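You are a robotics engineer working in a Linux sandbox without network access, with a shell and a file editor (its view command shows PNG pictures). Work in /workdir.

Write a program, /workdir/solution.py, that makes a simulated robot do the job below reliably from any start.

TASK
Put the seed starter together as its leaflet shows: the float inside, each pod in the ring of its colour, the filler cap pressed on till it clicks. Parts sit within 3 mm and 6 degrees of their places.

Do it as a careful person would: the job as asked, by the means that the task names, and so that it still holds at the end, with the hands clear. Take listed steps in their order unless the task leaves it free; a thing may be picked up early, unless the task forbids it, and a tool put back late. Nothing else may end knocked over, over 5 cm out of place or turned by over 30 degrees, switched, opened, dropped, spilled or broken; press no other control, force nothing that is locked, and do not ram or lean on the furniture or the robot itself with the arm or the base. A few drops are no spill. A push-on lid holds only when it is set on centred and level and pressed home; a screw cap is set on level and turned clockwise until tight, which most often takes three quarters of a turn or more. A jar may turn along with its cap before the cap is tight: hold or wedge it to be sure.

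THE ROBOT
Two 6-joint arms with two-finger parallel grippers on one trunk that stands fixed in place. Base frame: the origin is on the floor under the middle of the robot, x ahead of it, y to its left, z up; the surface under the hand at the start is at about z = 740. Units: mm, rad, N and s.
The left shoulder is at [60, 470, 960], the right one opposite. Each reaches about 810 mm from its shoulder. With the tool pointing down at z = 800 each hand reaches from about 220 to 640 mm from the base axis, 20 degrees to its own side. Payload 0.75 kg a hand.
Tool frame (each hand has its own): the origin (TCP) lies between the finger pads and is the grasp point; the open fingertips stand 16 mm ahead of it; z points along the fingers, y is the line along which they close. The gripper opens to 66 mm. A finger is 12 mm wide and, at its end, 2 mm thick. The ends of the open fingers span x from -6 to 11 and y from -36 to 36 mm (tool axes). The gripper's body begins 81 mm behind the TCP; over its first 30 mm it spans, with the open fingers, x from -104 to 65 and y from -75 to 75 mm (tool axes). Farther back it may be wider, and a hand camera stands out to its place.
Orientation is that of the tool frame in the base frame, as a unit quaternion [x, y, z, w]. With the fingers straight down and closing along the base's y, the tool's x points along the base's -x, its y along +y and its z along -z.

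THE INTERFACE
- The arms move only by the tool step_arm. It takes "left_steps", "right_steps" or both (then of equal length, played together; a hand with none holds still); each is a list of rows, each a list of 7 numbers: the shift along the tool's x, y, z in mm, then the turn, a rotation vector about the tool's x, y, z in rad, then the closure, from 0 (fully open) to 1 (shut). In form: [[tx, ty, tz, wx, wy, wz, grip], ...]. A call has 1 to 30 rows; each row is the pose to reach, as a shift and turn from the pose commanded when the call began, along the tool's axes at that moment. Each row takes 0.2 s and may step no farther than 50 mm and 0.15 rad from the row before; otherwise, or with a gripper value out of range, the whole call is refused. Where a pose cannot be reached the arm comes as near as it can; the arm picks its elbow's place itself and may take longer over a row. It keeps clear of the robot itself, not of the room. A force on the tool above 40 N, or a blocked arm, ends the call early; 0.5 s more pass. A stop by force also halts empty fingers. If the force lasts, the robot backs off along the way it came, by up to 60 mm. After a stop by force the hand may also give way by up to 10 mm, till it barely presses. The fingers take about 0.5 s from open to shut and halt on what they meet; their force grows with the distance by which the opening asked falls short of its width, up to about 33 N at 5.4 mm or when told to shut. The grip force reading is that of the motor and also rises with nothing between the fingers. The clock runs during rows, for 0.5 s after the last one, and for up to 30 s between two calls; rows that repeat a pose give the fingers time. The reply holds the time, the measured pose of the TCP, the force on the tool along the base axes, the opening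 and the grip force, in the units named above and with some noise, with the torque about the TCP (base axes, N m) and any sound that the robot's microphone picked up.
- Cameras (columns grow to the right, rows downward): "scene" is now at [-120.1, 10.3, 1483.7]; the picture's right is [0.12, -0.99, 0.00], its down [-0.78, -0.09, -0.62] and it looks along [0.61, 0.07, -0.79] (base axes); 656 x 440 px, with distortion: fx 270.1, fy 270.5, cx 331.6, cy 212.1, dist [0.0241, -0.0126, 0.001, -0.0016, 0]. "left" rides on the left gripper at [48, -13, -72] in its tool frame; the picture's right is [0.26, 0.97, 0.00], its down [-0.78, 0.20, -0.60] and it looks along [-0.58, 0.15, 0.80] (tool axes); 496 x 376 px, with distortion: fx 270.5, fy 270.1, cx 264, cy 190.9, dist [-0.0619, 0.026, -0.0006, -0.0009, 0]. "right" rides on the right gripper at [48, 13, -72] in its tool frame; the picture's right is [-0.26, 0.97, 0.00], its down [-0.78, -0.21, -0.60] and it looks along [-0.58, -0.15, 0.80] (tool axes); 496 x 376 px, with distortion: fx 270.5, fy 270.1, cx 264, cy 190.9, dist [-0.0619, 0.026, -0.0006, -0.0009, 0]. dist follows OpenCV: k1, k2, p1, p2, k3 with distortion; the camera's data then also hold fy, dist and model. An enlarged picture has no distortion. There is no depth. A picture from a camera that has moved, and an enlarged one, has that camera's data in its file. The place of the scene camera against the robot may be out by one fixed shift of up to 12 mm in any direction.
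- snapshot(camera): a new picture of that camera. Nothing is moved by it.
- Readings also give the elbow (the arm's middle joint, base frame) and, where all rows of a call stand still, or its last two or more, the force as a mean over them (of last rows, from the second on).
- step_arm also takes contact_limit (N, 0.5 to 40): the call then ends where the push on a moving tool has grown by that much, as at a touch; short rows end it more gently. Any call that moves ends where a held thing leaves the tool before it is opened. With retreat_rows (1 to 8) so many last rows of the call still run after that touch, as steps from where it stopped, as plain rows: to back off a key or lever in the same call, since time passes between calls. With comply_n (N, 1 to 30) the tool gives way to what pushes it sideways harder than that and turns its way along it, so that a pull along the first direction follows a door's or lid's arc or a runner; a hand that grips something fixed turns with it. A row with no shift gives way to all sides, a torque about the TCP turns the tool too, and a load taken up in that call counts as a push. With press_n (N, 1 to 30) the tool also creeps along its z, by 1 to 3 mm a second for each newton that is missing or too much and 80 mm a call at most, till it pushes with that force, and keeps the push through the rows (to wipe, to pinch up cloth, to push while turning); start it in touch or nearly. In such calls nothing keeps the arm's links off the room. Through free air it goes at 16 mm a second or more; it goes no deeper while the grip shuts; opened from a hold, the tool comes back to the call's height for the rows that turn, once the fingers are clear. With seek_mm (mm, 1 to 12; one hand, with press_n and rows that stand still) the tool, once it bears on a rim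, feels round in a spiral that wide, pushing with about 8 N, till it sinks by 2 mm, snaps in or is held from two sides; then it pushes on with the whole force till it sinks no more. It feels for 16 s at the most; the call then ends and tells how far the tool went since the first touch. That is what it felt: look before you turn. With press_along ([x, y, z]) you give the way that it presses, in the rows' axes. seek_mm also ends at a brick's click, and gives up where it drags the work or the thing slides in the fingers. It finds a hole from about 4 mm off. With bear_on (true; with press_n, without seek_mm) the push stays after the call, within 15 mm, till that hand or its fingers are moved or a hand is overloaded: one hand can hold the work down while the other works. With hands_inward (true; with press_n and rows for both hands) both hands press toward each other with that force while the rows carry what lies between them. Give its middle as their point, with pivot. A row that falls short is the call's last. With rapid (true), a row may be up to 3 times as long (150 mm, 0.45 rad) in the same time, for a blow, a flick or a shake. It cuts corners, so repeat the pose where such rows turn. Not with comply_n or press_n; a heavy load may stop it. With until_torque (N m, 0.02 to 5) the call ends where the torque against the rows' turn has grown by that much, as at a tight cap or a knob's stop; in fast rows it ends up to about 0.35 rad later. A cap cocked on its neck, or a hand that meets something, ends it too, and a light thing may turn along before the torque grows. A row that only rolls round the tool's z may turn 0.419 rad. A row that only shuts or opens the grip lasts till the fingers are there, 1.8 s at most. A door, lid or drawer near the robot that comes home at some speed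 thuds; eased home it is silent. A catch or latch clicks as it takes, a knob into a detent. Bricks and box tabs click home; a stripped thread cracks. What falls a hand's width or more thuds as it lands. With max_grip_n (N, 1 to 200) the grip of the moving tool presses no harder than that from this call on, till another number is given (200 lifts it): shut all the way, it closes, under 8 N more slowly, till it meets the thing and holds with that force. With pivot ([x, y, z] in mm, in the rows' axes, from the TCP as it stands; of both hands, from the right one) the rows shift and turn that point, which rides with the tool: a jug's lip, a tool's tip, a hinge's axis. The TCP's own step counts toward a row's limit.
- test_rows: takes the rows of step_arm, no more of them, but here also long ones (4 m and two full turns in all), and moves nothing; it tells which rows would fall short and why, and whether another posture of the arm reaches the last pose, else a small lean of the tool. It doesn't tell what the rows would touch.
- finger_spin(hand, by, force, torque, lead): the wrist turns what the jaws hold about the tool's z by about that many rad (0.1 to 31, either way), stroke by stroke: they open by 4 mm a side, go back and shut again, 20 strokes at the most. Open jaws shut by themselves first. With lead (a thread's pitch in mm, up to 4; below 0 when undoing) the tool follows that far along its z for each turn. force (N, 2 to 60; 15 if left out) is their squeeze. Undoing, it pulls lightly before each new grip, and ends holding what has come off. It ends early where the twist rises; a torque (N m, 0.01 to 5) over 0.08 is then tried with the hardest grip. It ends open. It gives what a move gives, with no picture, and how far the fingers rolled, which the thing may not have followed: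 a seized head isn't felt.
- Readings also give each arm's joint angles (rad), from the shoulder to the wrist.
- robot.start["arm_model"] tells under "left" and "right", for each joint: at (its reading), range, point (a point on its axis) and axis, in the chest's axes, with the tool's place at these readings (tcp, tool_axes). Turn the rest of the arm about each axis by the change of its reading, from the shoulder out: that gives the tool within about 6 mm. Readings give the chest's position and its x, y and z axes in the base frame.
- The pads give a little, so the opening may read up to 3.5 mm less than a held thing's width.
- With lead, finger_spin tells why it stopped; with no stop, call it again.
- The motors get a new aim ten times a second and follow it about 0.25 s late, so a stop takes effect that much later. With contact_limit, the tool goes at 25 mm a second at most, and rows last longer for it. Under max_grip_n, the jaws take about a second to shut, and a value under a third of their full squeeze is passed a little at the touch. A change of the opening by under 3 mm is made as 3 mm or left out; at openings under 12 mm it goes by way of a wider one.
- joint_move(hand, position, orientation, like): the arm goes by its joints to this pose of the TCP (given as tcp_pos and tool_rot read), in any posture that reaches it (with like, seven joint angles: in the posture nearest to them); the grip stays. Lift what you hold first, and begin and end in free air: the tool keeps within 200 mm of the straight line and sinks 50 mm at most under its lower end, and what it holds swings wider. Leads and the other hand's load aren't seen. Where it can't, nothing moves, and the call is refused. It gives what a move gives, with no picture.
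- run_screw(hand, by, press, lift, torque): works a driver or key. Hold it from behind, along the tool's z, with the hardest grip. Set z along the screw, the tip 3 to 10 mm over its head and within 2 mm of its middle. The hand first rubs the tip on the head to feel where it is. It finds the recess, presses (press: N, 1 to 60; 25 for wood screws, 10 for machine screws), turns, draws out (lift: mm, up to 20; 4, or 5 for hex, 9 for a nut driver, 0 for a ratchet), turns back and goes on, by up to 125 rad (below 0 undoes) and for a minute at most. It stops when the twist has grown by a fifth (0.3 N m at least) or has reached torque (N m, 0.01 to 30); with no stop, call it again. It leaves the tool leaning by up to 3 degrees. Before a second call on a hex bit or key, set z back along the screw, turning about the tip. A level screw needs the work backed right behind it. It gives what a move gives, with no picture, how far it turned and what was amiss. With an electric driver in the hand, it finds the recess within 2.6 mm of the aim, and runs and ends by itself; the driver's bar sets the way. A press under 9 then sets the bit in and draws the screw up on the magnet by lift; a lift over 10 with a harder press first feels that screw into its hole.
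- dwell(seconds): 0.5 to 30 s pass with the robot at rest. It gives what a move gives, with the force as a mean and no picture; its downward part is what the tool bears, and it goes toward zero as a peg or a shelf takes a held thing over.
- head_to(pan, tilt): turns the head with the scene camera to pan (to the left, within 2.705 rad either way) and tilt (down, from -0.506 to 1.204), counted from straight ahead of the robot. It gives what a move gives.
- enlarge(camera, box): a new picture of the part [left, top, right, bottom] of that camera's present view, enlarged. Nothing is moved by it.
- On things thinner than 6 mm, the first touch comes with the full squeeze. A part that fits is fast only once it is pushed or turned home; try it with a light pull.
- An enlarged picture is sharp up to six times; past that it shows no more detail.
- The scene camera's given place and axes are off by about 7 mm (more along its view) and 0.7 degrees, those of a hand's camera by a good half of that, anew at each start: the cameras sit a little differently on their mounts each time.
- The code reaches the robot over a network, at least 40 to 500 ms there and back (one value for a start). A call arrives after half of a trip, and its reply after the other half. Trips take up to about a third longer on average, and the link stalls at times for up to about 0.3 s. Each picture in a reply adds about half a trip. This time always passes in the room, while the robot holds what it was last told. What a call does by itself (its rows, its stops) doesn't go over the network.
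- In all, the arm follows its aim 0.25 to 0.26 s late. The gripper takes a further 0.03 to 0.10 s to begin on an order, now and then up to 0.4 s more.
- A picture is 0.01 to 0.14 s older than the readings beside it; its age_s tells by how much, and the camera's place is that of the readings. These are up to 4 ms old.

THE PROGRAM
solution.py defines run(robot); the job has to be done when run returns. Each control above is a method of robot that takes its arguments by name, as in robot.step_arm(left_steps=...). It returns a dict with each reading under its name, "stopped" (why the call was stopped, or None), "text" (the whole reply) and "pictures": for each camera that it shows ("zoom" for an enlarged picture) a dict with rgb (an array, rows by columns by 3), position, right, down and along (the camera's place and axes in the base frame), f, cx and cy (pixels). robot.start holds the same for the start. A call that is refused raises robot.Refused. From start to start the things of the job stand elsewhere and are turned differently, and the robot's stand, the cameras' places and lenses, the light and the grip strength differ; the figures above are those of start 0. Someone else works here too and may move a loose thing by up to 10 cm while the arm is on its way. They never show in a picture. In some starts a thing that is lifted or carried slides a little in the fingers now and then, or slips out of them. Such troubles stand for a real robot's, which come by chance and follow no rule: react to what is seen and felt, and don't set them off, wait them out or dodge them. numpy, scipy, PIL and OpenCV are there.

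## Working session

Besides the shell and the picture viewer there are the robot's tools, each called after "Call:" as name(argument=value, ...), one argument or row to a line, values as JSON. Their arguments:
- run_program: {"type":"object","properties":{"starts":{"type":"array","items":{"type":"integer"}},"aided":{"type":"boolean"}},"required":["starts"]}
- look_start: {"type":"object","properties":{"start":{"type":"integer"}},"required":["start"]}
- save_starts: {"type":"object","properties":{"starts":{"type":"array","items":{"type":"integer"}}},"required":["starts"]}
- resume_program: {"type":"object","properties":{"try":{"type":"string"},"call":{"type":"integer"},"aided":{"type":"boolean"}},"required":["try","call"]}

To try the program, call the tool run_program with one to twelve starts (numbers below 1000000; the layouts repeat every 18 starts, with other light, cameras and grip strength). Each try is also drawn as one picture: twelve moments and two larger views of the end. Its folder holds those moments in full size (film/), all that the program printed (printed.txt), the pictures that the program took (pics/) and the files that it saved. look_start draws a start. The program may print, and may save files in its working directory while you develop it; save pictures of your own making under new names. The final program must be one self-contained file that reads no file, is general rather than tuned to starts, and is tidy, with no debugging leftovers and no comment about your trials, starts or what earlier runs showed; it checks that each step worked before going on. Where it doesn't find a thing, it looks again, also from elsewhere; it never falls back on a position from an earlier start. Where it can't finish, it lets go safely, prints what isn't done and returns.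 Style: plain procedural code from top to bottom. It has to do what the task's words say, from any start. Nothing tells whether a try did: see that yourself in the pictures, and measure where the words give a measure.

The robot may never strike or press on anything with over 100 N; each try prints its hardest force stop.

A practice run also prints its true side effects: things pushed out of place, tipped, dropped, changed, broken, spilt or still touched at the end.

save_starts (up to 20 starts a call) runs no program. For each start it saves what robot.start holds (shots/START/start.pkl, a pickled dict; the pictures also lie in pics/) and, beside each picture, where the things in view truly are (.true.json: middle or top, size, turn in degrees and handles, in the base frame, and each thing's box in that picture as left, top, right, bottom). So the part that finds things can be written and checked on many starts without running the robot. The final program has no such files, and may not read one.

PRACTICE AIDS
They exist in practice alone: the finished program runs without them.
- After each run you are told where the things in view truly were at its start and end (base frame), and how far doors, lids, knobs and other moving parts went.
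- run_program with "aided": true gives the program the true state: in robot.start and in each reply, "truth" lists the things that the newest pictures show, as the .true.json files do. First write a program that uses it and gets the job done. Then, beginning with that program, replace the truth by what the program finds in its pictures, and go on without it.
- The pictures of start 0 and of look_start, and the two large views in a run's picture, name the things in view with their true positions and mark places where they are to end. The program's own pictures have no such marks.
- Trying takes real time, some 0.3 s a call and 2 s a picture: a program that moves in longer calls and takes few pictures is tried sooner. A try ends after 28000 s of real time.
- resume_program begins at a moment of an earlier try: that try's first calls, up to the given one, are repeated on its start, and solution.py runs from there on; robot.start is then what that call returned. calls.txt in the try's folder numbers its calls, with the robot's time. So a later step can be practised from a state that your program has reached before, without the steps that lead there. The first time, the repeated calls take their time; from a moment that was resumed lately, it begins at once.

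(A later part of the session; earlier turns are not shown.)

```bash
cd /workdir; cat src/30_vision.py src/40_parts.py
```

```text
# ---------------------------------------------------------------- solids and their visible edges


def solid(profile, at=(0, 0, 0), core=(0, 0), rim=None, lines=None, axes=None, hides=True):
    """A profile [(r, z), ...], material on its left, swept round a rectangle of half sizes core.

    rim is the colour by which its outline is known; lines gives {corner: (colour, side)} for edges
    within the outline, where side is 1 if that colour lies before the corner and -1 if after it."""
    profile = np.array(profile, float)
    low, size = profile[:, 1].min(), np.array([profile[:, 0].max(), np.ptp(profile[:, 1])])
    section = np.zeros((int(size[1] * 4) + 1, int(size[0] * 4) + 1), np.uint8)
    cv2.fillPoly(section, [np.round((profile - (0, low)) * 4).astype(np.int32)], 1)
    return dict(profile=profile, frame=pose(at, axes), core=np.array(core, float), rim=rim, lines=lines or {},
                hides=hides, section=section, low=low,
                box=np.array([[*(-size[0] - np.array(core)), low], [*(size[0] + np.array(core)), low + size[1]]]))


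def wire(start, end, out, colour):
    """A single straight edge, with colour on the side away from out."""
    ends = np.array([start, end], float)
    return dict(ends=ends, out=np.array(out, float), colour=colour, frame=pose(), hides=False,
                box=np.sort(ends, axis=0))


def inside(part, points):
    """Which of the points (in the solid's frame) lie in its material."""
    r = np.hypot(*np.maximum(np.abs(points[:, :2]) - part["core"], 0).T)
    column, row = np.round(r * 4).astype(int), np.round((points[:, 2] - part["low"]) * 4).astype(int)
    near = (row >= 0) & (row < part["section"].shape[0]) & (column < part["section"].shape[1])
    near[near] = part["section"][row[near], column[near]] > 0
    return near


def outline(core, radius, spacing):
    """Points round a core rectangle, with their outward directions."""
    count = max(2, int(np.ceil(radius * np.pi / 2 / spacing)))
    bases, directions = [], []
    corners = core * np.array([[1, 1], [-1, 1], [-1, -1], [1, -1], [1, 1]])
    for k in range(4):
        turn = (k + (np.arange(count) + 0.5) / count) * np.pi / 2
        length = int(round(norm(corners[k + 1] - corners[k]) / spacing))
        along = (np.arange(length)[:, None] + 0.5) / max(length, 1)
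        bases += [np.tile(corners[k], (count, 1)), corners[k] + along * (corners[k + 1] - corners[k])]
        turn = np.r_[turn, np.full(length, (k + 1) * np.pi / 2)]
        directions.append(np.c_[np.cos(turn), np.sin(turn)])
    return np.vstack(bases), np.vstack(directions)


def solid_edges(part, eye, spacing):
    """The edges of a solid as seen from eye: a list of (points, tangents, outward ways, colour, is outline)."""
    if "ends" in part:
        start, end = part["ends"]
        count = int(norm(end - start) / spacing) + 1
        return [(start + (np.arange(count)[:, None] + 0.5) / count * (end - start),
                 np.tile(unit(end - start), (count, 1)), np.tile(part["out"], (count, 1)), part["colour"], False)]
    profile, found = part["profile"], []
    step = unit(np.diff(profile, axis=0))
    normal = np.c_[step[:, 1], -step[:, 0]]
    for i in range(len(profile)):
        line = part["lines"].get(i)
        if profile[i, 0] + part["core"].max() < 1 or not (line or part["rim"]):
            continue
        before, after = max(i - 1, 0), min(i, len(step) - 1)
        base, way = outline(part["core"], profile[i, 0], spacing)
        points = np.c_[base + way * profile[i, 0], np.full(len(way), profile[i, 1])]
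        tangents = np.c_[-way[:, 1], way[:, 0], np.zeros(len(way))]
        faces = [np.c_[way * normal[k, 0], np.full(len(way), normal[k, 1])] for k in (before, after)]
        seen = [np.sum(face * unit(eye - points), axis=1) for face in faces]
        if part["rim"] and step[before, 0] * step[after, 1] - step[before, 1] * step[after, 0] > 0:
            keep = seen[0] * seen[1] < 0
            found.append((points[keep], tangents[keep], (faces[0] + faces[1])[keep], part["rim"], True))
        if line:
            keep = (seen[0] > 0.03) & (seen[1] > 0.03) if line[0] == "any" or before == after \
                else seen[0 if line[1] > 0 else 1] > 0.03
            k = before if line[1] > 0 else after
            out = np.c_[way * step[k, 0], np.full(len(way), step[k, 1])] * line[1]
            found.append((points[keep], tangents[keep], out[keep], line[0], False))
    for k in range(len(step) if part["rim"] else 0):
        if normal[k, 0] < 0.2:
            continue
        length = norm(profile[k + 1] - profile[k])
        count = int(round(length / spacing))
        run = profile[k] + (np.arange(count)[:, None] + 0.5) / max(count, 1) * (profile[k + 1] - profile[k])
        for corner in np.unique(part["core"] * np.array([[1, 1], [-1, 1], [-1, -1], [1, -1]]) + 0.0, axis=0):
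            to_eye = eye[:2] - corner
            c = (profile[k, 0] - normal[k, 1] * (eye[2] - profile[k, 1]) / normal[k, 0]) / (norm(to_eye) + 1e-9)
            for turn in (np.arctan2(to_eye[1], to_eye[0]) + np.array([-1, 1]) * np.arccos(c)) if abs(c) < 1 else []:
                way = np.array([np.cos(turn), np.sin(turn)])
                if count and np.all(way * corner >= 0):
                    found.append((np.c_[corner + run[:, :1] * way, run[:, 1]],
                                  np.tile(np.r_[way * step[k, 0], step[k, 1]], (count, 1)),
                                  np.tile(np.r_[way * normal[k, 0], normal[k, 1]], (count, 1)), part["rim"], True))
    return found


def crossed(points, ways, things):
    """Which rays from the points, along the ways given with their lengths, pass through the things."""
    lengths, ways = np.linalg.norm(ways, axis=1), unit(ways)
    blocked = np.zeros(len(points), bool)
    for shape, T in things if len(points) else []:
        for part in [part for part in shape if part["hides"]]:
            back = inv(T @ part["frame"])
            start, way = apply(back, points), ways @ back[:3, :3].T
            ends = (part["box"][:, None] - start) / np.where(np.abs(way) < 1e-9, 1e-9, way)
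            first = np.maximum(ends.min(axis=0).max(axis=1), 3.5)
            last = np.minimum(ends.max(axis=0).min(axis=1), lengths)
            hit = np.flatnonzero((last > first) & ~blocked)
            if len(hit):
                count = int(min((last - first)[hit].max() / 1.2, 150)) + 2
                t = first[hit, None] + (last - first)[hit, None] * np.linspace(0, 1, count)
                probes = start[hit, None] + t[..., None] * way[hit, None]
                depth = inside(part, probes.reshape(-1, 3)).reshape(len(hit), count)
                blocked[hit] = depth.any(axis=1)
    return blocked


# ---------------------------------------------------------------- pictures

GAMMA = 1.6


def make_view(picture):
    """A picture with its camera's pose as given."""
    u, _, v = np.linalg.svd(np.array([picture["right"], picture["down"], picture["along"]], float).T)
    return dict(image=cv2.GaussianBlur(picture["rgb"].astype(np.float32), (0, 0), 0.7),
                T=pose(picture["position"], u @ v), f=np.array([picture["f"], picture.get("fy", picture["f"])]),
                centre=np.array([picture["cx"], picture["cy"]]), dist=picture.get("dist", [0] * 5), cover=None)


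def to_pixels(view, points):
    """Pixels of points given in the camera's frame."""
    x, y = (points[..., :2] / np.maximum(points[..., 2:], 1)).T
    k1, k2, p1, p2 = view["dist"][:4]
    r = np.minimum(x * x + y * y, 2.5)
    gain = 1 + k1 * r + k2 * r * r
    return np.array([x * gain + 2 * p1 * x * y + p2 * (r + 2 * x * x),
                     y * gain + 2 * p2 * x * y + p1 * (r + 2 * y * y)]).T * view["f"] + view["centre"]


def project(view, points):
    return to_pixels(view, apply(inv(view["T"]), points))


def on_plane(view, pixel, z):
    """Where the ray through a pixel meets the level z."""
    target = np.r_[(np.asarray(pixel) - view["centre"]) / view["f"], 1] * 100
    ray = target.copy()
    for _ in range(4):
        ray[:2] -= (to_pixels(view, ray) - pixel) / view["f"] * 100
    ray = view["T"][:3, :3] @ ray
    return view["T"][:3, 3] + ray * (z - view["T"][2, 3]) / ray[2]


def sample(image, pixels):
    flat = pixels.reshape(len(pixels), -1, 2).astype(np.float32)
    got = cv2.remap(image, flat[..., 0], flat[..., 1], cv2.INTER_LINEAR, borderMode=cv2.BORDER_REPLICATE)
    return got.reshape(pixels.shape[:-1] + image.shape[2:])


def likeness(rgb, colour):
    """How much pixels look like a colour; a clear edge is a step of about 1."""
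    r, g, b = np.moveaxis(rgb, -1, 0) / (rgb.max(axis=-1) + 15)
    if colour == "red":
        value = (r - g - 1.3 * np.abs(g - b)) / 0.2
    elif colour == "yellow":
        value = (g - b - 1.1 * np.maximum(r - g, 1.5 * (g - r)) - 0.05) / 0.22
    elif colour == "blue":
        value = (b - np.maximum(g, r) - 0.02) / 0.18
    elif colour == "teal":
        value = (np.minimum(g, b) - r - 1.5 * np.maximum(b - g, 0) - 0.03) / 0.3
    elif colour == "orange":
        value = np.minimum((r - g - 0.2) / 0.22, (g - b - 0.04) / 0.1)
    elif colour == "pale":
        return np.minimum(g - r, 0.05) / 0.3 + np.log(rgb[..., 1] + 15) / 1.5
    else:
        value = np.log(rgb.mean(axis=-1) + 15) / 0.7
        return value if colour == "light" else -value
    return np.clip(value, 0, 1)


def edges_in_view(view, group, T, others=(), pitch=4.0):
    """The unhidden edge points of a group [(shape, pose), ...] that stands at T, in the group's frame, with
    their tangents, outward ways and colours."""
    eye, to_camera = apply(inv(T), view["T"][:3, 3]), inv(view["T"]) @ T
    height, width = view["image"].shape[:2]
    found = [(np.zeros((0, 3)),) * 3 + (np.zeros(0, "U8"),)]
    for shape, place in group:
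        for part in shape:
            frame = place @ part["frame"]
            middle = apply(to_camera @ frame, part["box"].mean(axis=0))
            size = norm(np.ptp(part["box"], axis=0)) / 2
            off = np.abs(to_pixels(view, middle) - (width / 2, height / 2)) - (width / 2, height / 2)
            if middle[2] < -size or (middle[2] > size and off.max() > 1.5 * size * view["f"][0] / (middle[2] - size)):
                continue
            spacing = pitch * max(norm(middle), 50) / view["f"][0]
            pieces = [(apply(frame, points), tangents @ frame[:3, :3].T, outs @ frame[:3, :3].T,
                       np.full(len(points), colour, "U8"), np.full(len(points), is_rim and colour != "any"))
                      for points, tangents, outs, colour, is_rim in solid_edges(part, apply(inv(frame), eye), spacing)]
            if pieces:
                points, tangents, outs, colours, rims = [np.concatenate(column) for column in zip(*pieces)]
                beside = (points + 0.6 * unit(outs))[rims]
                rims[rims] = crossed(beside, beside - eye, [(shape, place)])
                found.append((points[~rims], tangents[~rims], outs[~rims], colours[~rims]))
    points, tangents, outs, colours = [np.concatenate(column) for column in zip(*found)]
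    local = apply(to_camera, points)
    pixels = to_pixels(view, local)
    keep = (local[:, 2] > 20) & np.all((pixels > 4) & (pixels < (width - 5, height - 5)), axis=1)
    if view["cover"] is not None:
        keep[keep] = view["cover"][pixels[keep, 1].astype(int), pixels[keep, 0].astype(int)] == 0
    beside = (points + 0.6 * unit(outs))[keep]
    keep[keep] = ~crossed(beside, eye - beside, [*group, *[(shape, inv(T) @ place) for shape, place in others]])
    return points[keep], tangents[keep], outs[keep], colours[keep]


def edge_pixels(view, T, edges):
    """Pixels and outward picture normals of edge points."""
    points, tangents, outs, _ = edges
    relative = inv(view["T"]) @ T
    pixels, ahead, out = [to_pixels(view, apply(relative, points + d)) for d in (0, 0.2 * tangents, 0.2 * outs)]
    normals = unit(ahead - pixels)[:, ::-1] * (1, -1)
    return pixels, normals * np.where(np.sum(normals * (out - pixels), axis=1) < 0, -1, 1)[:, None]


def contrast(inner, outer, colours):
    """How much the colours on two sides look like the expected edge, from 0 to 1."""
    change = np.linalg.norm(inner - outer, axis=-1) / (0.2 * (inner + outer).mean(axis=-1) + 12)
    strength = change / (change + 0.6)
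    for colour in set(colours) - {"any"}:
        pick = colours == colour
        drop = likeness(inner[pick], colour) - likeness(outer[pick], colour)
        strength[pick] *= np.clip(drop * 3, 0, 1)
    return strength


def best_shift(view, T, edges, reach):
    """The shift in the picture, up to reach pixels, that lays the edges best on what is seen."""
    pick = np.unique(np.linspace(0, len(edges[0]) - 1, 160).astype(int))
    edges = [column[pick] for column in edges]
    pixels, normals = edge_pixels(view, T, edges)
    best = np.zeros(2)
    while True:
        pace = max(reach / 12, 1.0)
        grid = np.arange(-reach, reach + 0.01, pace)
        shifts = best + np.stack(np.meshgrid(grid, grid), axis=-1).reshape(-1, 2)
        image = cv2.GaussianBlur(view["image"], (0, 0), pace / 2) if pace > 1.5 else view["image"]
        places, side = pixels[:, None] + shifts, normals[:, None] * max(1.3, 0.8 * pace)
        score = contrast(sample(image, places - side), sample(image, places + side), edges[3]).mean(axis=0)
        best = shifts[np.argmax(score * (1 - 0.1 * np.sum((shifts - best) ** 2, axis=1) / reach ** 2))]
        if pace <= 2:
            return best
        reach = 1.5 * pace


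def match_edges(view, pixels, normals, colours, spread):
    """For each edge point the offset along its normal to the likeliest seen edge, and that edge's strength."""
    steps = np.arange(-np.ceil(2.5 * spread) - 3, np.ceil(2.5 * spread) + 3.1, 0.5)
    along = normals[:, ::-1] * (1, -1)
    line = pixels[:, None] + steps[:, None] * normals[:, None]
    rgb = sum(sample(view["image"], line + k * along[:, None]) for k in (-1.3, 0, 1.3)) / 3
    linear = (rgb / 255) ** GAMMA
    slope = np.linalg.norm(linear[:, 2:] - linear[:, :-2], axis=-1)
    left, middle, right = slope[:, 1:-3], slope[:, 2:-2], slope[:, 3:-1]
    strength = contrast(rgb[:, :-6], rgb[:, 6:], colours) * ((middle >= left) & (middle > right))
    offsets = steps[3:-3] + 0.25 * (right - left) / np.maximum(2 * middle - left - right, 1e-6)
    best = np.arange(len(pixels)), np.argmax(strength * np.exp(-0.5 * (steps[3:-3] / (1.5 * spread)) ** 2), axis=1)
    return np.clip(offsets[best], steps[0], steps[-1]), strength[best]


def edge_terms(view, T, edges, spread):
    """Offsets of the seen edges, their strength, and how a step of the thing's pose moves them."""
    pixels, normals = edge_pixels(view, T, edges)
    offsets, strength = match_edges(view, pixels, normals, edges[3], spread)
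    world = apply(T, edges[0])
    slope = np.stack([np.sum((project(view, world + 0.1 * e) - pixels) * normals, axis=1) / 0.1 for e in np.eye(3)], 1)
    return offsets, strength, np.c_[slope, np.cross(world - T[:3, 3], slope)]


def fit(views, group, T, sigma, others=(), search=0.0, prior=None, axes=None, spreads=(4, 2.5, 1.5, 1, 1)):
    """Lays a group on its edges in the views. sigma (3 x mm, 3 x degrees, along axes) is how sure its pose is
    beforehand, search how far off (mm) it may be. Gives the pose, and the share and count of agreeing edge points."""
    prior = T if prior is None else prior
    axes = np.kron(np.eye(2), np.eye(3) if axes is None else axes)
    belief = axes @ np.diag(1 / (np.array(sigma, float) * DEGREES) ** 2) @ axes.T
    result = dict(T=T, share=0.0, count=0, strength=0.0, sure=belief)
    if search:
        view = views[0]
        edges = edges_in_view(view, group, T, others)
        if len(edges[0]) < 12:
            return result
        world = apply(T, edges[0])
        middle = world.mean(axis=0)
        shift = best_shift(view, T, edges, search * view["f"][0] / norm(middle - view["T"][:3, 3]))
        pixels = project(view, world)
        moves = np.stack([(project(view, apply(nudged(T, 1e-3 * e), edges[0])) - pixels).ravel() * 1e3
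                          for e in np.eye(6)], axis=1) / np.sqrt(len(pixels))
        wanted = np.tile(shift, len(pixels)) / np.sqrt(len(pixels))
        T = nudged(T, np.linalg.solve(moves.T @ moves + belief, moves.T @ wanted))
    for turn, spread in enumerate(spreads):
        if turn in (0, 2):
            all_edges = [(view, edges_in_view(view, group, T, others)) for view in views]
            all_edges = [pair for pair in all_edges if len(pair[1][0]) > 3]
        if sum(len(edges[0]) for _, edges in all_edges) < 12:
            return result
        terms = [edge_terms(view, T, edges, spread) for view, edges in all_edges]
        offsets, strength, moves = [np.concatenate(column) for column in zip(*terms)]
        weights = np.minimum(strength / 0.4, 1) ** 2
        trust = min(1.0, 60 / len(offsets)) / 0.7 ** 2
        step, away = np.zeros(6), difference(prior, T)
        for _ in range(4):
            w = trust * weights / (1 + ((offsets - moves @ step) / (0.8 * spread)) ** 2) ** 2
            sure = moves.T @ (moves * w[:, None]) + belief
            step = np.linalg.solve(sure, moves.T @ (w * offsets) + belief @ away)
        T = nudged(T, step)
    agree = (np.abs(offsets - moves @ step) < 1.2) * np.minimum(2 * weights, 1)
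    return dict(T=T, share=float(agree.mean()), count=int(agree.sum()), strength=float(np.mean(agree * strength)),
                sure=sure)


# ---------------------------------------------------------------- the parts (origin under the middle, x to the back)

TABLE = 740.0
COLOURS = ("red", "yellow", "blue")
RINGS = [(x, y) for x in (42, -42) for y in (103, 37, -29)]
TRAY_HOLES = [(x, y) for x in (34, -34) for y in (95, 27, -41)]


def block(x, half, z, corner, bevel, rim=None, lines=None, hides=True):
    """A box with rounded upright corners and bevelled edges."""
    profile = [(0, z[0]), (corner - bevel, z[0]), (corner, z[0] + bevel), (corner, z[1] - bevel),
               (corner - bevel, z[1]), (0, z[1])]
    return solid(profile, (x, 0, 0), (half[0] - corner, half[1] - corner), rim, lines, hides=hides)


def dark_patch(x, half, z):
    return solid([(0.2, z), (0.01, z)], (x, 0, 0.05), half, lines={1: ("light", 1)}, hides=False)


def shape_of(kind, colour=None):
    if kind == "tank":
        wall = [(0, 0), (8.5, 0), (8.5, 84.5), (8, 85), (4.8, 85), (4.8, 4), (0, 4)]
        ledge = [(0, 70), (0.1, 70), (0.1, 75), (0, 75)]
        guide = [(15.2, 4), (19.6, 4), (19.6, 23.6), (15.2, 23.6), (15.2, 4)]
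        return [solid(wall, core=(76.5, 136.5), lines={3: ("light", -1), 4: ("light", 1)}),
                *[solid(ledge, (x, 0, 0), (1.9, 132), lines={2: ("light", -1)}) for x in (-79.4, 79.4)],
                solid(guide, (40, -100, 0), lines={2: ("light", -1), 3: ("light", 1)}),
                block(104, (19.5, 23.5), (0, 74.5), 3, 0.5, lines={4: ("light", -1)}),
                dark_patch(104, (8.7, 11.5), 74.5)]
    if kind == "deck":
        rings = [solid([(26.5, 6), (21, 6)], (x, y, 0.05), lines={0: (c, -1), 1: (c, 1)}, hides=False)
                 for (x, y), c in zip(RINGS, colour or ["light"] * 6)]
        return [block(0, (80, 140), (0, 6), 6, 0.6, "dark"), block(0, (6, 25), (6, 28), 2, 1),
                solid([(12, 6), (16, 6), (16, 18), (12, 18), (12, 6)], (-38, -100, 0))] + rings
    if kind == "lamp":
        return [block(0, (25.2, 120), (0, 21), 5.5, 1.8, "light"), block(55, (40, 14), (2.5, 21), 5.5, 1.8, "light"),
                block(104, (18.2, 18.4), (0, 26), 5.5, 1.8, "light"), dark_patch(0, (6.1, 100.3), 21),
                dark_patch(104, (5.3, 8.2), 26)]
    if kind == "tray":
        return [block(0, (60.3, 130.3), (0, 24), 10, 0.8, lines={4: ("any", -1)})]
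    if kind == "post":
        return [block(0, (8, 11), (0, 182), 0.3, 0.1, "any"),
                solid([(0, 182), (1.5, 182), (1.5, 203.5), (0.05, 206), (0, 206)], core=(3.5, 6.5), rim="any")]
    if kind == "pod":
        return [solid([(0, 0), (14, 0), (18.4, 46), (22, 46), (22, 59), (17.8, 59), (17.8, 64.6), (16.4, 66),
                       (14.8, 66), (0, 66)], rim=colour, lines={8: (colour, 1)})]
    if kind == "dome":
        return [solid([(0, 0), (21.5, 0), (21.5, 19), (18.5, 19), (14, 28.5), (0, 28.5)], rim="pale")]
    if kind == "cap":
        return [solid([(0, 0), (20.5, 0), (20.5, 13), (18.5, 15), (0, 15)], rim="teal")]
    return [solid([(0, 0), (12.5, 0), (14, 1.5), (14, 25), (12.8, 26.5), (6, 26.5), (6, 94), (3, 100), (0, 100)],
                  rim="orange")]


# Rough bodies for keeping clear: (x, y, half length in x, in y, corner radius, bottom, top).
BULK = {
    "tank": [(0, 0, 85, 145, 8, 0, 85), (104, 0, 20, 24, 3, 0, 75)],
    "deck": [(0, 0, 80, 140, 6, 0, 6), (0, 0, 6, 25, 2, 6, 28), (-38, -100, 16, 16, 16, 6, 18)],
    "lamp": [(0, 0, 25, 120, 5, 0, 21), (55, 0, 40, 14, 5, 2, 21), (104, 0, 18, 18, 5, 0, 26)],
    "tray": [(0, 0, 60, 130, 10, 0, 24)],
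    "post": [(0, 0, 8, 11, 0, 0, 206)],
    "pod": [(0, 0, 17, 17, 17, 0, 46), (0, 0, 22, 22, 22, 46, 59), (0, 0, 17, 17, 17, 59, 77)],
    "dome": [(0, 0, 21.5, 21.5, 21.5, 0, 20), (0, 0, 17, 17, 17, 20, 31)],
    "cap": [(0, 0, 20.5, 20.5, 20.5, 0, 15)],
    "float": [(0, 0, 14, 14, 14, 0, 27), (0, 0, 6, 6, 6, 27, 100)],
}


def finger_edges(gap):
    """The edges of both fingers that their camera sees, in the tool's frame."""
    edges = []
    for side in (-1, 1):
        front, back, root, knuckle = np.array([(9.3, 0.5, 17.7), (-0.85, 0, 17.1), (-20.2, 5.3, -36.6),
                                               (17.5, 18.9, -24.5)]) * (1, side, 1) + (0, side * gap / 2, 0)
        edges += [wire(front, back, (0, -side, 1), "dark"), wire(back, root, (-1, -side, 0), "dark"),
                  wire(front, knuckle, (1, side, 1), "dark")]
    return edges


def gripper_pieces(gap):
    """Corners of the convex pieces of a gripper in the tool's frame: two fingers, then the body."""
    finger = np.array([(10, 0, 17.7), (-1.5, 0, 17.7), (10, 2.5, 16), (-1.5, 2.5, 16), (-25, 6, -50), (-22, 26, -50),
                       (20, 24, -35), (15, 6, -37), (24, 26, -47), (24, 7, -56), (24, 28, -56)], float)
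    fingers = [finger * (1, side, 1) + (0, side * gap / 2, 0) for side in (-1, 1)]
    box = np.array([(x, y, z) for x in (0, 1) for y in (0, 1) for z in (0, 1)])
    return fingers + [low + box * np.subtract(high, low) for low, high in
                      [((-28, -gap / 2 - 30, -85), (28, gap / 2 + 30, -50)), ((-104, -75, -111), (65, 75, -81)),
                       ((30, -35, -110), (75, 35, -58)), ((-45, -45, -230), (45, 45, -111))]]
```

```bash
cd /workdir; cat src/50_views.py src/60_world.py
```

```text
# ---------------------------------------------------------------- taking pictures

SCENE = {}
PARK = np.array([0, 0.1, 1.5, 0, 1.45, 0])


def cover_arms(view, own=None):
    """Marks what the grippers and arms hide."""
    cover = np.zeros(view["image"].shape[:2], np.uint8)
    cube = np.array([(x, y, z) for x in (-1, 1) for y in (-1, 1) for z in (-1, 1)])
    for hand in HANDS:
        held = ARM[hand]["held"]
        gap = ARM[hand]["width"] if held else ARM[hand]["gap"]
        pieces = [apply(tool(hand), piece) for piece in gripper_pieces(gap)[:2 if hand == own else None]]
        if own is None:
            q = ARM[hand]["q"]
            links = [SHOULDER[hand], SHOULDER[hand] + rz(q[0]) @ ry(q[1]) @ UPPER_ARM, apply(tool(hand), (0, 0, -HAND))]
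            pieces += [np.vstack([a + 35 * cube, b + 35 * cube]) for a, b in zip(links, links[1:])]
        for piece in pieces:
            local = apply(inv(view["T"]), piece)
            if local[:, 2].min() > 3:
                pixels = to_pixels(view, local)
                cv2.fillConvexPoly(cover, cv2.convexHull(np.round(pixels).astype(np.int32)), 1)
    view["cover"] = cv2.dilate(cover, np.ones((7, 7), np.uint8))
    return view


def scene_box(robot, centre, width):
    """An enlarged picture of the scene camera, round a pixel of its whole picture."""
    size = np.array(SCENE["whole"]["image"].shape[1::-1])
    half = size * np.clip(width / size[0], 1 / 6, 1) / 2
    centre = np.clip(centre, half, size - half)
    box = [int(value) for value in (*(centre - half), *(centre + half))]
    view = make_view(robot.enlarge(camera="scene", box=box)["pictures"]["zoom"])
    view["T"] = SCENE["fix"] @ view["T"]
    return cover_arms(view)


def zoom(robot, point, span=300):
    """An enlarged picture of the scene camera, span mm wide, round a point."""
    whole = SCENE["whole"]
    return scene_box(robot, project(whole, point), span * whole["f"][0] / apply(inv(whole["T"]), point)[2])


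def overview(robot):
    """The whole table from enlarged pictures, redrawn as if the scene camera looked straight down."""
    whole = SCENE["whole"]
    eye = whole["T"][:3, 3]
    view = dict(T=pose(eye, [[0, -1, 0], [-1, 0, 0], [0, 0, -1]]), f=np.full(2, eye[2] - TABLE), dist=[0] * 5,
                centre=np.array([680 - eye[1], 980 - eye[0]]))
    x, y = np.meshgrid(980 - np.arange(800.0), 680 - np.arange(1360.0), indexing="ij")
    ground = np.stack([x, y, np.full(x.shape, TABLE)], axis=-1)
    image, hidden = np.zeros(x.shape + (3,), np.float32), np.ones(x.shape, np.uint8)
    best = np.zeros(x.shape)
    corners = project(whole, [(190, 560, TABLE), (190, -560, TABLE), (980, 0, TABLE)])
    low, high = corners.min(axis=0), corners.max(axis=0)
    for row, count in ((0.26, 3), (0.74, 3)):
        for column in (np.arange(count) + 0.5) / count:
            tile = scene_box(robot, low + (high - low) * (column, row), 1.08 * (high - low)[0] / count)
            pixels = project(tile, ground.reshape(-1, 3)).reshape(x.shape + (2,))
            margin = np.minimum(pixels, np.array(tile["image"].shape[1::-1]) - 1 - pixels).min(axis=-1)
            better = margin > best
            image[better] = sample(tile["image"], pixels)[better]
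            hidden[better] = sample(tile["cover"], pixels)[better]
            best = np.maximum(best, margin)
    return dict(view, image=image, cover=hidden)


def hand_view(robot, hand):
    view = make_view(robot.snapshot(camera=hand)["pictures"][hand])
    view["T"] = tool(hand) @ ARM[hand]["mount"]
    return cover_arms(view, hand)


def find_mount(robot, hand):
    """Finds how the hand's camera sits on the gripper, from the edges of the open fingers."""
    view = make_view(robot.snapshot(camera=hand)["pictures"][hand])
    view["T"] = inv(ARM[hand]["read"]) @ view["T"]
    fingers = [(finger_edges(ARM[hand]["gap"]), pose())]
    edges = edges_in_view(view, fingers, pose(), pitch=10)
    _, normals = edge_pixels(view, pose(), edges)
    shifts = np.stack(np.meshgrid(*[np.arange(-16, 17, 2.0)] * 3), axis=-1).reshape(-1, 1, 3)
    pixels = project(view, (edges[0] + shifts).reshape(-1, 3)).reshape(len(shifts), -1, 2)
    light = np.clip(cv2.GaussianBlur(view["image"].max(axis=-1), (0, 0), 1.5), 30, 130) / 100
    score = (sample(light, pixels + 4 * normals) - sample(light, pixels - 4 * normals)).mean(axis=1)
    best = max((fit([view], fingers, pose(shift[0]), [5, 5, 5, 0.4, 0.4, 0.4], spreads=(6, 4, 3, 2, 1, 1))
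                for shift in shifts[np.argsort(-score)[:8]]), key=lambda found: found["share"])
    ARM[hand]["mount"] = inv(best["T"]) @ view["T"]
    note("mount", hand, best["share"], best["strength"], difference(best["T"], pose()) / DEGREES)  #D
    return best["share"] > 0.88


def go_to_joints(robot, hand, stations):
    """Goes through the given joint angles at travelling speed."""
    stations = np.array([ARM[hand]["q"], *stations])
    fine = np.vstack([np.linspace(a, b, 12)[:-1] for a, b in zip(stations, stations[1:])] + [stations[-1]])
    tips = np.array([forward(hand, q)[:3, 3] for q in fine])
    rows = np.maximum(np.linalg.norm(np.diff(tips, axis=0), axis=1) / 34,
                      np.abs(np.diff(fine, axis=0) / [1, 1, 1, 1.3, 1.3, 1.3]).max(axis=1) / 0.075)
    rows = np.r_[0, np.cumsum(rows + 1e-6)]
    marks = eased(int(rows[-1]) + 2) * rows[-1]
    return follow(robot, hand, np.stack([np.interp(marks, rows, column) for column in fine.T], axis=1))


def begin(robot):
    """Opens the hands, parks the arms, points the head and gets to know the hands' cameras."""
    for hand in HANDS:
        ARM[hand] = dict(shift=np.zeros(3), twist=np.eye(3), lag=JOINT_LAG.copy(), held=None, free=True)
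    for hand in HANDS:
        take_command(robot, hand, robot.start)
    for hand in HANDS:
        ARM[hand]["grip"] = 0.0
        go_to_joints(robot, hand, [PARK])
    take_in(robot.head_to(pan=0, tilt=0.85))
    SCENE.update(whole=make_view(robot.snapshot(camera="scene")["pictures"]["scene"]), fix=pose())
    for hand in HANDS:
        inward = 0.3 if hand == "right" else -0.3
        for attempt in range(1, 4):
            if find_mount(robot, hand):
                break
            go_to_joints(robot, hand, [PARK + (inward * attempt, 0, 0, 0, 0, 0)])
        if attempt > 1:
            go_to_joints(robot, hand, [PARK])


# ---------------------------------------------------------------- where the things are

THINGS = []
KIT = [("tank", None), ("deck", None), ("tray", None), ("post", None), ("lamp", None), ("float", None), ("cap", None),
       *[("pod", colour) for colour in COLOURS * 2], *[("dome", None)] * 6]
ROUND = ("float", "cap", "pod", "dome")
SEEN = dict(tank=0.5, deck=0.55, lamp=0.55, tray=0.45, post=0.5, float=0.55, cap=0.55, pod=0.5, dome=0.55)
STANDING = [10, 10, 0.7, 0.4, 0.4, 4]
LOOSE = [8, 8, 8, 10, 10, 10]
WIDE = (8, 5, 3, 2, 1.5, 1, 1)


def one(kind):
    return next(thing for thing in THINGS if thing["kind"] == kind)


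def name_of(thing):
    return f"{thing['colour']} pod" if thing["kind"] == "pod" else thing["kind"]


def known(*but):
    return [thing for thing in THINGS if thing["T"] is not None and not any(thing is other for other in but)]


def shapes(things, frame=np.eye(4)):
    return [(thing["shape"], inv(frame) @ thing["T"]) for thing in things]


def assembly():
    return [one("tank")] + [thing for thing in known() if thing["on"]]


def places(thing):
    """The free places of a part in the seed starter: (the thing that takes it, its pose there)."""
    kind, tank, deck, post = thing["kind"], one("tank"), one("deck"), one("post")
    spots = []
    if kind in ("float", "deck", "post"):
        spots = [(tank, {"float": (40, -100, 4), "deck": (0, 0, 75), "post": (104, 0, 5)}[kind])]
    elif kind == "cap" and deck["on"]:
        spots = [(deck, (-38, -100, 6.5))]
    elif kind == "pod" and deck["on"]:
        spots = [(deck, (x, y, -40)) for (x, y), colour in zip(RINGS, deck["colour"]) if colour == thing["colour"]]
    elif kind == "dome":
        spots = [(pod, (0, 0, 59)) for pod in known() if pod["kind"] == "pod" and pod["on"]]
    elif kind == "lamp" and post["on"]:
        spots = [(post, (-104, 0, 182))]
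    spots = [(base, base["T"] @ pose(spot)) for base, spot in spots]
    taken = [other["T"][:3, 3] for other in known(thing) if other["kind"] == kind and other["on"]]
    return [(base, T) for base, T in spots if all(norm(T[:3, 3] - p) > 20 for p in taken)]


def misfit(thing, T, place):
    """How far a part at T is from a place: sideways and upward in mm, and its turn in degrees."""
    step = difference(inv(place) @ T, pose())
    turn = lean_of(inv(place) @ T) if thing["kind"] in ROUND else norm(step[3:])
    return norm(step[:2]), step[2], np.degrees(turn)


def distance(points, things):
    """The least distance of points from the rough bodies of things."""
    least = np.inf
    for thing in things:
        x, y, z = apply(inv(thing["T"]), points).T
        for cx, cy, hx, hy, r, low, high in BULK[thing["kind"]]:
            dx, dy = np.abs(x - cx) - hx + r, np.abs(y - cy) - hy + r
            side = np.hypot(np.maximum(dx, 0), np.maximum(dy, 0)) + np.minimum(np.maximum(dx, dy), 0) - r
            up = np.maximum(low - z, z - high)
            least = min(least, np.where((side > 0) & (up > 0), np.hypot(side, up), np.maximum(side, up)).min())
    return least


def skin(kind):
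    """Points all over the rough body of a kind of thing."""
    points = []
    for x, y, hx, hy, r, low, high in BULK[kind]:
        base, way = outline(np.array([hx - r, hy - r], float), r, 12)
        for z in np.linspace(low, high, int((high - low) / 15) + 2):
            points.append(np.c_[base + way * r + (x, y), np.full(len(way), z)])
        grid = np.mgrid[-1:1:(hx // 10 + 1) * 1j, -1:1:(hy // 10 + 1) * 1j].reshape(2, -1).T
        points.append(np.c_[grid * (hx - r, hy - r) + (x, y), np.full(len(grid), low)])
    return np.vstack(points)


def edge_maps(view, colour):
    """Two maps at a third of the size that tell the direction of edges of a colour."""
    if colour not in view.setdefault("maps", {}):
        small = cv2.resize(view["image"], None, fx=1 / 3, fy=1 / 3, interpolation=cv2.INTER_AREA)
        value = np.log(small + 15) / 0.4 if colour == "any" else likeness(small, colour)[..., None]
        gy, gx = np.gradient(np.atleast_3d(cv2.GaussianBlur(value.astype(np.float32), (0, 0), 0.9)), axis=(0, 1))
        size = np.sqrt(np.mean(gx * gx + gy * gy, axis=-1)) + 0.05
        if colour == "any":
            view["maps"][colour] = [np.mean(m, axis=-1) / size ** 2 for m in (gx * gx - gy * gy, 2 * gx * gy)]
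        else:
            view["maps"][colour] = [-g[..., 0] / size for g in (gx, gy)]
    return view["maps"][colour]


def likely_poses(view, shape, attitudes, cell, area=((200, 760), (-520, 560))):
    """Searches an overview for a shape in the given attitudes (poses over the origin). Best first."""
    found = []
    blank = dict(view, cover=None)
    counts = [max(1, round((high - low) / cell)) for low, high in area]
    half = np.array([(high - low) / count / 2 for (low, high), count in zip(area, counts)])
    for index in np.ndindex(*counts):
        middle = np.array(area)[:, 0] + (2 * np.array(index) + 1) * half
        for attitude in attitudes:
            T = shifted(attitude, (*middle, 0))
            edges = edges_in_view(blank, [(shape, pose())], T)
            if len(edges[0]) < 12:
                continue
            pixels, normals = edge_pixels(view, T, edges)
            level = apply(T, edges[0])[:, 2].mean()
            scale = view["f"][0] / (view["T"][2, 3] - level) / 3
            reach = (half[::-1] * scale).astype(int) + 2
            spots = np.round((pixels - 1) / 3).astype(int)
            low, high = spots.min(axis=0), spots.max(axis=0) + 1
            score = 0
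            for colour in set(edges[3]):
                pick = edges[3] == colour
                nx, ny = normals[pick].T
                weights = (nx * nx - ny * ny, 2 * nx * ny) if colour == "any" else (nx, ny)
                for image, weight in zip(edge_maps(view, colour), weights):
                    stamp = np.zeros((high - low)[::-1], np.float32)
                    np.add.at(stamp, tuple((spots[pick] - low).T[::-1]), weight / len(spots))
                    patch = cv2.getRectSubPix(image, tuple(map(int, high - low + 2 * reach)),
                                              tuple(map(float, (low + high - 1) / 2)))
                    score = score + cv2.matchTemplate(patch, stamp, cv2.TM_CCORR)
            for row, column in np.argwhere((score >= cv2.dilate(score, np.ones((9, 9)))) & (score > 0.15)):
                found.append((score[row, column], shifted(T, np.r_[reach[::-1] - (row, column), 0] / scale)))
    return [T for _, T in sorted(found, key=lambda pair: -pair[0])]


def fit_thing(views, thing, T, sigma, search=0.0, **options):
    found = fit(views, [(thing["shape"], pose())], T, sigma, shapes(known(thing)), search, **options)
    found["good"] = found["share"] > SEEN[thing["kind"]] and found["count"] > 10
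    return found


def claim(view, thing, guesses, sigma, search, tries=4):
    """Fits a thing at the first few guesses that are not taken yet, and adopts the best fit if it is good."""
    rivals = [other["T"] for other in known(thing) if other["kind"] == thing["kind"]]
    results, tried = [], []
    for T in guesses:
        if len(tried) < tries and all(norm(T[:3, 3] - other[:3, 3]) > 30 for other in rivals) \
                and all(norm(difference(T, other) / DEGREES) > 9 for other in tried):
            tried.append(T)
            results.append(fit_thing([view], thing, T, sigma, search, spreads=WIDE))
    results = [found for found in results if found["good"]]
    if results:
        best = max(results, key=lambda found: found["strength"] * found["count"] ** 0.5)
        thing["T"] = best["T"]
        note("found", name_of(thing), best["T"][:3, 3], np.degrees(yaw_of(best["T"])), best["share"], best["count"], best["strength"])  #D
    return bool(results)


def read_rings(view):
    """Reads the colours of the deck's rings."""
    deck = one("deck")
    turn = np.linspace(0, 2 * np.pi, 40)
    circles = np.array([np.c_[x + 24 * np.cos(turn), y + 24 * np.sin(turn), np.full(40, 6)] for x, y in RINGS])
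    rgb = sample(view["image"], project(view, apply(deck["T"], circles.reshape(-1, 3))).reshape(6, 40, 2))
    votes = np.array([likeness(rgb, colour).mean(axis=1) for colour in COLOURS * 2])
    deck["colour"] = [COLOURS[k % 3] for k in linear_sum_assignment(-votes.T)[1]]
    deck["shape"] = shape_of("deck", deck["colour"])
    note("rings", deck["colour"])  #D


def level_scene(robot, things):
    """Corrects the scene camera's given pose, so that things which stand on the table come out level on it."""
    eye = SCENE["whole"]["T"][:3, 3]
    sure, pull = np.diag(1 / (np.array([7, 7, 8, 0.7, 0.7, 0.7]) * DEGREES) ** 2), np.zeros(6)
    for thing in things:
        view = zoom(robot, thing["T"][:3, 3] + (0, 0, 30), 380)
        found = fit_thing([view], thing, thing["T"], [9, 9, 9, 1, 1, 2], 6, spreads=WIDE)
        if found["good"]:
            thing["T"] = found["T"]
            effect = np.eye(6)
            effect[:3, 3:] = np.cross(np.eye(3), found["T"][:3, 3] - eye).T
            level = pose((*found["T"][:2, 3], TABLE), rz(yaw_of(found["T"])))
            weight = effect[2:5].T @ np.linalg.inv(np.linalg.inv(found["sure"])[2:5, 2:5])
            sure += weight @ effect[2:5]
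            pull += weight @ difference(level, found["T"])[2:5]
    step = np.linalg.solve(sure, pull)
    SCENE["fix"] = nudged(pose(eye), step) @ pose(-eye)
    SCENE["whole"]["T"] = SCENE["fix"] @ SCENE["whole"]["T"]
    for thing in known():
        thing["T"] = SCENE["fix"] @ thing["T"]
    note("level", step / DEGREES)  #D


def upright(kind, z=TABLE, widest=48):
    return [pose((0, 0, z), rz(a)) for a in np.radians([0] if kind in ROUND else np.arange(-widest, widest + 1, 3))]


def seek(view, thing):
    """Looks for a thing where it belongs, then in the tray, then anywhere on the table."""
    kind, tray = thing["kind"], one("tray")
    for base, place in places(thing) if one("tank")["T"] is not None else []:
        if claim(view, thing, [place], [1.5, 1.5, 1, 1, 1, 1], 0):
            thing["on"] = base
            return True
    if kind in ("pod", "post") and tray["T"] is not None:
        holes = [(x, y, 7) for x, y in TRAY_HOLES] if kind == "pod" else [(19.5, -105, 4)]
        if claim(view, thing, [tray["T"] @ pose(hole) for hole in holes], [3, 3, 1, 1, 1, 1], 4, 6):
            return True
    for widest in (48, 180)[:1 if kind in ROUND else 2] if kind != "post" else []:
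        guesses = likely_poses(view, thing["shape"], upright(kind, widest=widest), 240 if kind in ROUND else 1200)
        if claim(view, thing, guesses, STANDING if SCENE["level"] else [10, 10, 10, 1, 1, 4], 5):
            return True
    return False


def first_survey(robot):
    """Finds the tank and the deck, levels the scene camera by them, and then finds the rest."""
    THINGS[:] = [dict(kind=kind, colour=colour, shape=shape_of(kind, colour), T=None, on=None) for kind, colour in KIT]
    SCENE["level"] = False
    view = overview(robot)
    standing = [thing for thing in (one("tank"), one("deck")) if seek(view, thing) and not thing["on"]]
    eye = view["T"]
    level_scene(robot, standing)
    SCENE["level"] = True
    view["T"] = SCENE["fix"] @ eye
    if one("deck")["T"] is not None:
        read_rings(view)
    for thing in THINGS:
        if thing["T"] is None:
            seek(view, thing)
    return view
```

```bash
cd /workdir; cat dev/hooks.py dev/lib.py dev/build.sh /tmp/t.py; ls src/ ; cat src/00* 2>/dev/null
```

```text
# ---- development hooks
import pickle, time, traceback
np.set_printoptions(suppress=True, precision=2, linewidth=220)
DEV = dict(log=[], clock=0.0, t0=time.time(), n=0)


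def note(*a):
    print(f"[{len(DEV['log'])} {DEV['clock']:.0f}s]", *[f"{x:.2f}" if isinstance(x, float) else x for x in a], flush=True, file=DEV["file"])


class Logged:
    def __init__(self, robot):
        self.robot, self.start, self.Refused = robot, robot.start, robot.Refused

    def __getattr__(self, name):
        def call(**k):
            r = getattr(self.robot, name)(**k)
            DEV["clock"] = r.get("clock", DEV["clock"])
            DEV["log"].append((name, k, dict(r, pictures={c: {a: b for a, b in p.items() if a != "rgb"} for c, p in r["pictures"].items()})))
            if name not in ("snapshot", "enlarge"):
                ex = [x for x in r["text"].split("\n") if not x.startswith(("clock", "left_", "right_", "chest", "head", "left joints", "right joints", "stops so"))]
                if ex or r["stopped"]:
                    note("!!", name, r["stopped"], ex)
            return r
        return call


_run = run


def run(robot):
    DEV.update(log=[], t0=time.time(), file=open("notes.txt", "w") if not DEV.get("replay") else None)
    c0 = time.process_time()
    try:
        _run(Logged(robot))
    except Exception:
        print(traceback.format_exc())
    note("real", time.time() - DEV["t0"], "cpu", time.process_time() - c0)
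    DEV.get("replay") or pickle.dump((dict(robot.start, pictures={}), DEV["log"]), open("log.pkl", "wb"))
import glob,sys,pickle,json
sys.path.insert(0,'/workdir/dev')
from util import pics,rect
for _f in sorted(glob.glob('/workdir/src/*.py')):
    exec(compile(open(_f).read(),_f,'exec'))
def note(*a):print(*a)
np.set_printoptions(suppress=True,precision=2,linewidth=200)
def draw(view,items,others=(),scale=2,terms=True):
    im=cv2.resize(np.clip(view['image'][...,::-1],0,255).astype(np.uint8),None,fx=scale,fy=scale,interpolation=cv2.INTER_CUBIC)
    if view['cover'] is not None:
        c,_=cv2.findContours(cv2.resize(view['cover'],None,fx=scale,fy=scale,interpolation=cv2.INTER_NEAREST),cv2.RETR_LIST,cv2.CHAIN_APPROX_SIMPLE)
        cv2.drawContours(im,c,-1,(255,0,255),1)
    for k,(shape,T) in enumerate(items):
        e=edges_in_view(view,[(shape,pose())],T,list(others)+[x for j,x in enumerate(items) if j!=k])
        if len(e[0])<2:continue
        px,n=edge_pixels(view,T,e);o,s=match_edges(view,px,n,e[3],1)
        for p,a,b in zip(px,o,s):
            cv2.circle(im,tuple(np.round((p+0.5)*scale*16-8).astype(int)),14,(0,255,0) if abs(a)<1.2 and b>0.2 else (0,0,255),-1,cv2.LINE_AA,4)
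    return im
def sheet(ims,nc,out='/workdir/pics/a.png',width=1600):
    H=max(i.shape[0] for i in ims);W=max(i.shape[1] for i in ims);nr=(len(ims)+nc-1)//nc
    M=np.zeros((H*nr,W*nc,3),np.uint8)
    for k,i in enumerate(ims):M[k//nc*H:k//nc*H+i.shape[0],k%nc*W:k%nc*W+i.shape[1]]=i
    if M.shape[1]>width:M=cv2.resize(M,None,fx=width/M.shape[1],fy=width/M.shape[1],interpolation=cv2.INTER_AREA)
    cv2.imwrite(out,M)
from scipy.spatial import cKDTree
def dims(maker,par,free,obs,spreads=(6,4,3,2,1.5,1,1),psig=3.0):
    """obs: list of dict(views,T,sigma,others)"""
    par=dict(par);par0=dict(par)
    for spread in spreads:
        n=len(free);H=np.zeros((n+6*len(obs),)*2);g=np.zeros(len(H));S=maker(**par)
        SP=[maker(**{**par,k:par[k]+0.02}) for k in free];tot=0;ok=0
        for j,o in enumerate(obs):
            o.setdefault('prior',o['T'].copy())
            for v in o['views']:
                e=edges_in_view(v,[(S,pose())],o['T'],o.get('others',()))
                if len(e[0])<5:continue
                off,w,J=edge_terms(v,o['T'],e,spread);w=np.minimum(w/0.4,1)**2;px,nr=edge_pixels(v,o['T'],e)
                A=np.zeros((len(off),len(H)));A[:,n+6*j:n+6*j+6]=J
                for i,s in enumerate(SP):
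                    e2=edges_in_view(v,[(s,pose())],o['T'],o.get('others',()))
                    d,k=cKDTree(e2[0]).query(e[0])
                    A[:,i]=np.sum((project(v,apply(o['T'],e2[0][k]))-px)*nr,1)/0.02*(d<0.15)
                w=w/(1+(off/(0.9*spread))**2)**2*0.3
                H+=A.T@(A*w[:,None]);g+=A.T@(w*off);tot+=len(off);ok+=(np.abs(off)<1.2).sum()
            b=1/(np.array(o['sigma'])*np.r_[1,1,1,[np.pi/180]*3])**2
            s=slice(n+6*j,n+6*j+6);H[s,s]+=np.diag(b);g[s]+=b*difference(o['prior'],o['T'])
        H[:n,:n]+=np.eye(n)/psig**2;g[:n]+=np.array([par0[k]-par[k] for k in free])/psig**2
        x=np.linalg.solve(H,g)
        for i,k in enumerate(free):par[k]+=x[i]
        for j,o in enumerate(obs):o['T']=nudged(o['T'],x[n+6*j:n+6*j+6])
    sd=np.sqrt(np.diag(np.linalg.inv(H)))
    print(f'{ok}/{tot}',' '.join(f'{k}={par[k]:.2f}({sd[i]:.2f})' for i,k in enumerate(free)))
    return par
def crop(view,shape,T,im,scale=2,m=25):
    e=edges_in_view(view,[(shape,pose())],T);px=project(view,apply(T,e[0]))*scale
    a=np.maximum(px.min(0)-m,0).astype(int);b=(px.max(0)+m).astype(int)
    c=im[a[1]:b[1],a[0]:b[0]];f=min(530/c.shape[1],440/c.shape[0])
    return cv2.resize(c,None,fx=f,fy=f,interpolation=cv2.INTER_AREA if f<1 else cv2.INTER_CUBIC)
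import inspect
def defaults(f):return {k:v.default for k,v in inspect.signature(f).parameters.items()}
DEG=np.array([1,1,1,57.3,57.3,57.3])
def load_log(run):
    st,L=pickle.load(open(f'/workdir/runs/{run}/log.pkl','rb'))
    F=[f for f in sorted(glob.glob(f'/workdir/runs/{run}/pics/*.png'),key=lambda f:int(f.split('/')[-1].split('_')[0]))]
    n=sum(len(x[2]['pictures']) for x in L);F=F[len(F)-n:]
    for x in L:
        for p in x[2]['pictures'].values():p['file']=F.pop(0)
    return st,L
def with_rgb(r):
    return dict(r,pictures={c:dict(p,rgb=cv2.imread(p['file'])[...,::-1].copy()) for c,p in r['pictures'].items()})
class Done(BaseException):pass
class Replay:
    class Refused(Exception):pass
    def __init__(s,run,stop=None):s.start,s.L=load_log(run);s.i=0;s.stop=stop
    def __getattr__(s,name):
        def call(**k):
            if s.i>=len(s.L) or s.i==s.stop:raise Done()
            n,a,r=s.L[s.i]
            if n!=name or a.get('camera')!=k.get('camera'):print('replay diverged at',s.i,n,name);raise Done()
            s.i+=1;return with_rgb(r)
        return call
#!/bin/bash
# build.sh [extra files]  -> development build ; build.sh final -> clean build
cd /workdir
if [ "$1" = final ]; then cat src/*.py | grep -v '#D$' > solution.py; else cat src/*.py "$@" dev/hooks.py > solution.py; fi
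python3 -m py_compile solution.py && rm -rf __pycache__
exec(open('/workdir/dev/lib.py').read())
import time
ims=[]
for run in sys.argv[1:]:
    r=Replay(run);print('==',run);t=time.time()
    begin(r)
    v=overview(r);print(time.time()-t);t=time.time()
    overview0=overview;overview=lambda r:v;zoom0=zoom;zoom=lambda *a:v
    v=first_survey(r);overview=overview0;print(time.time()-t,[name_of(x) for x in THINGS if x['T'] is None])
    ims.append(draw(v,shapes(known()),scale=1))
sheet(ims,2,width=2000)
10_geom.py
20_arm.py
30_vision.py
40_parts.py
50_views.py
60_world.py
```

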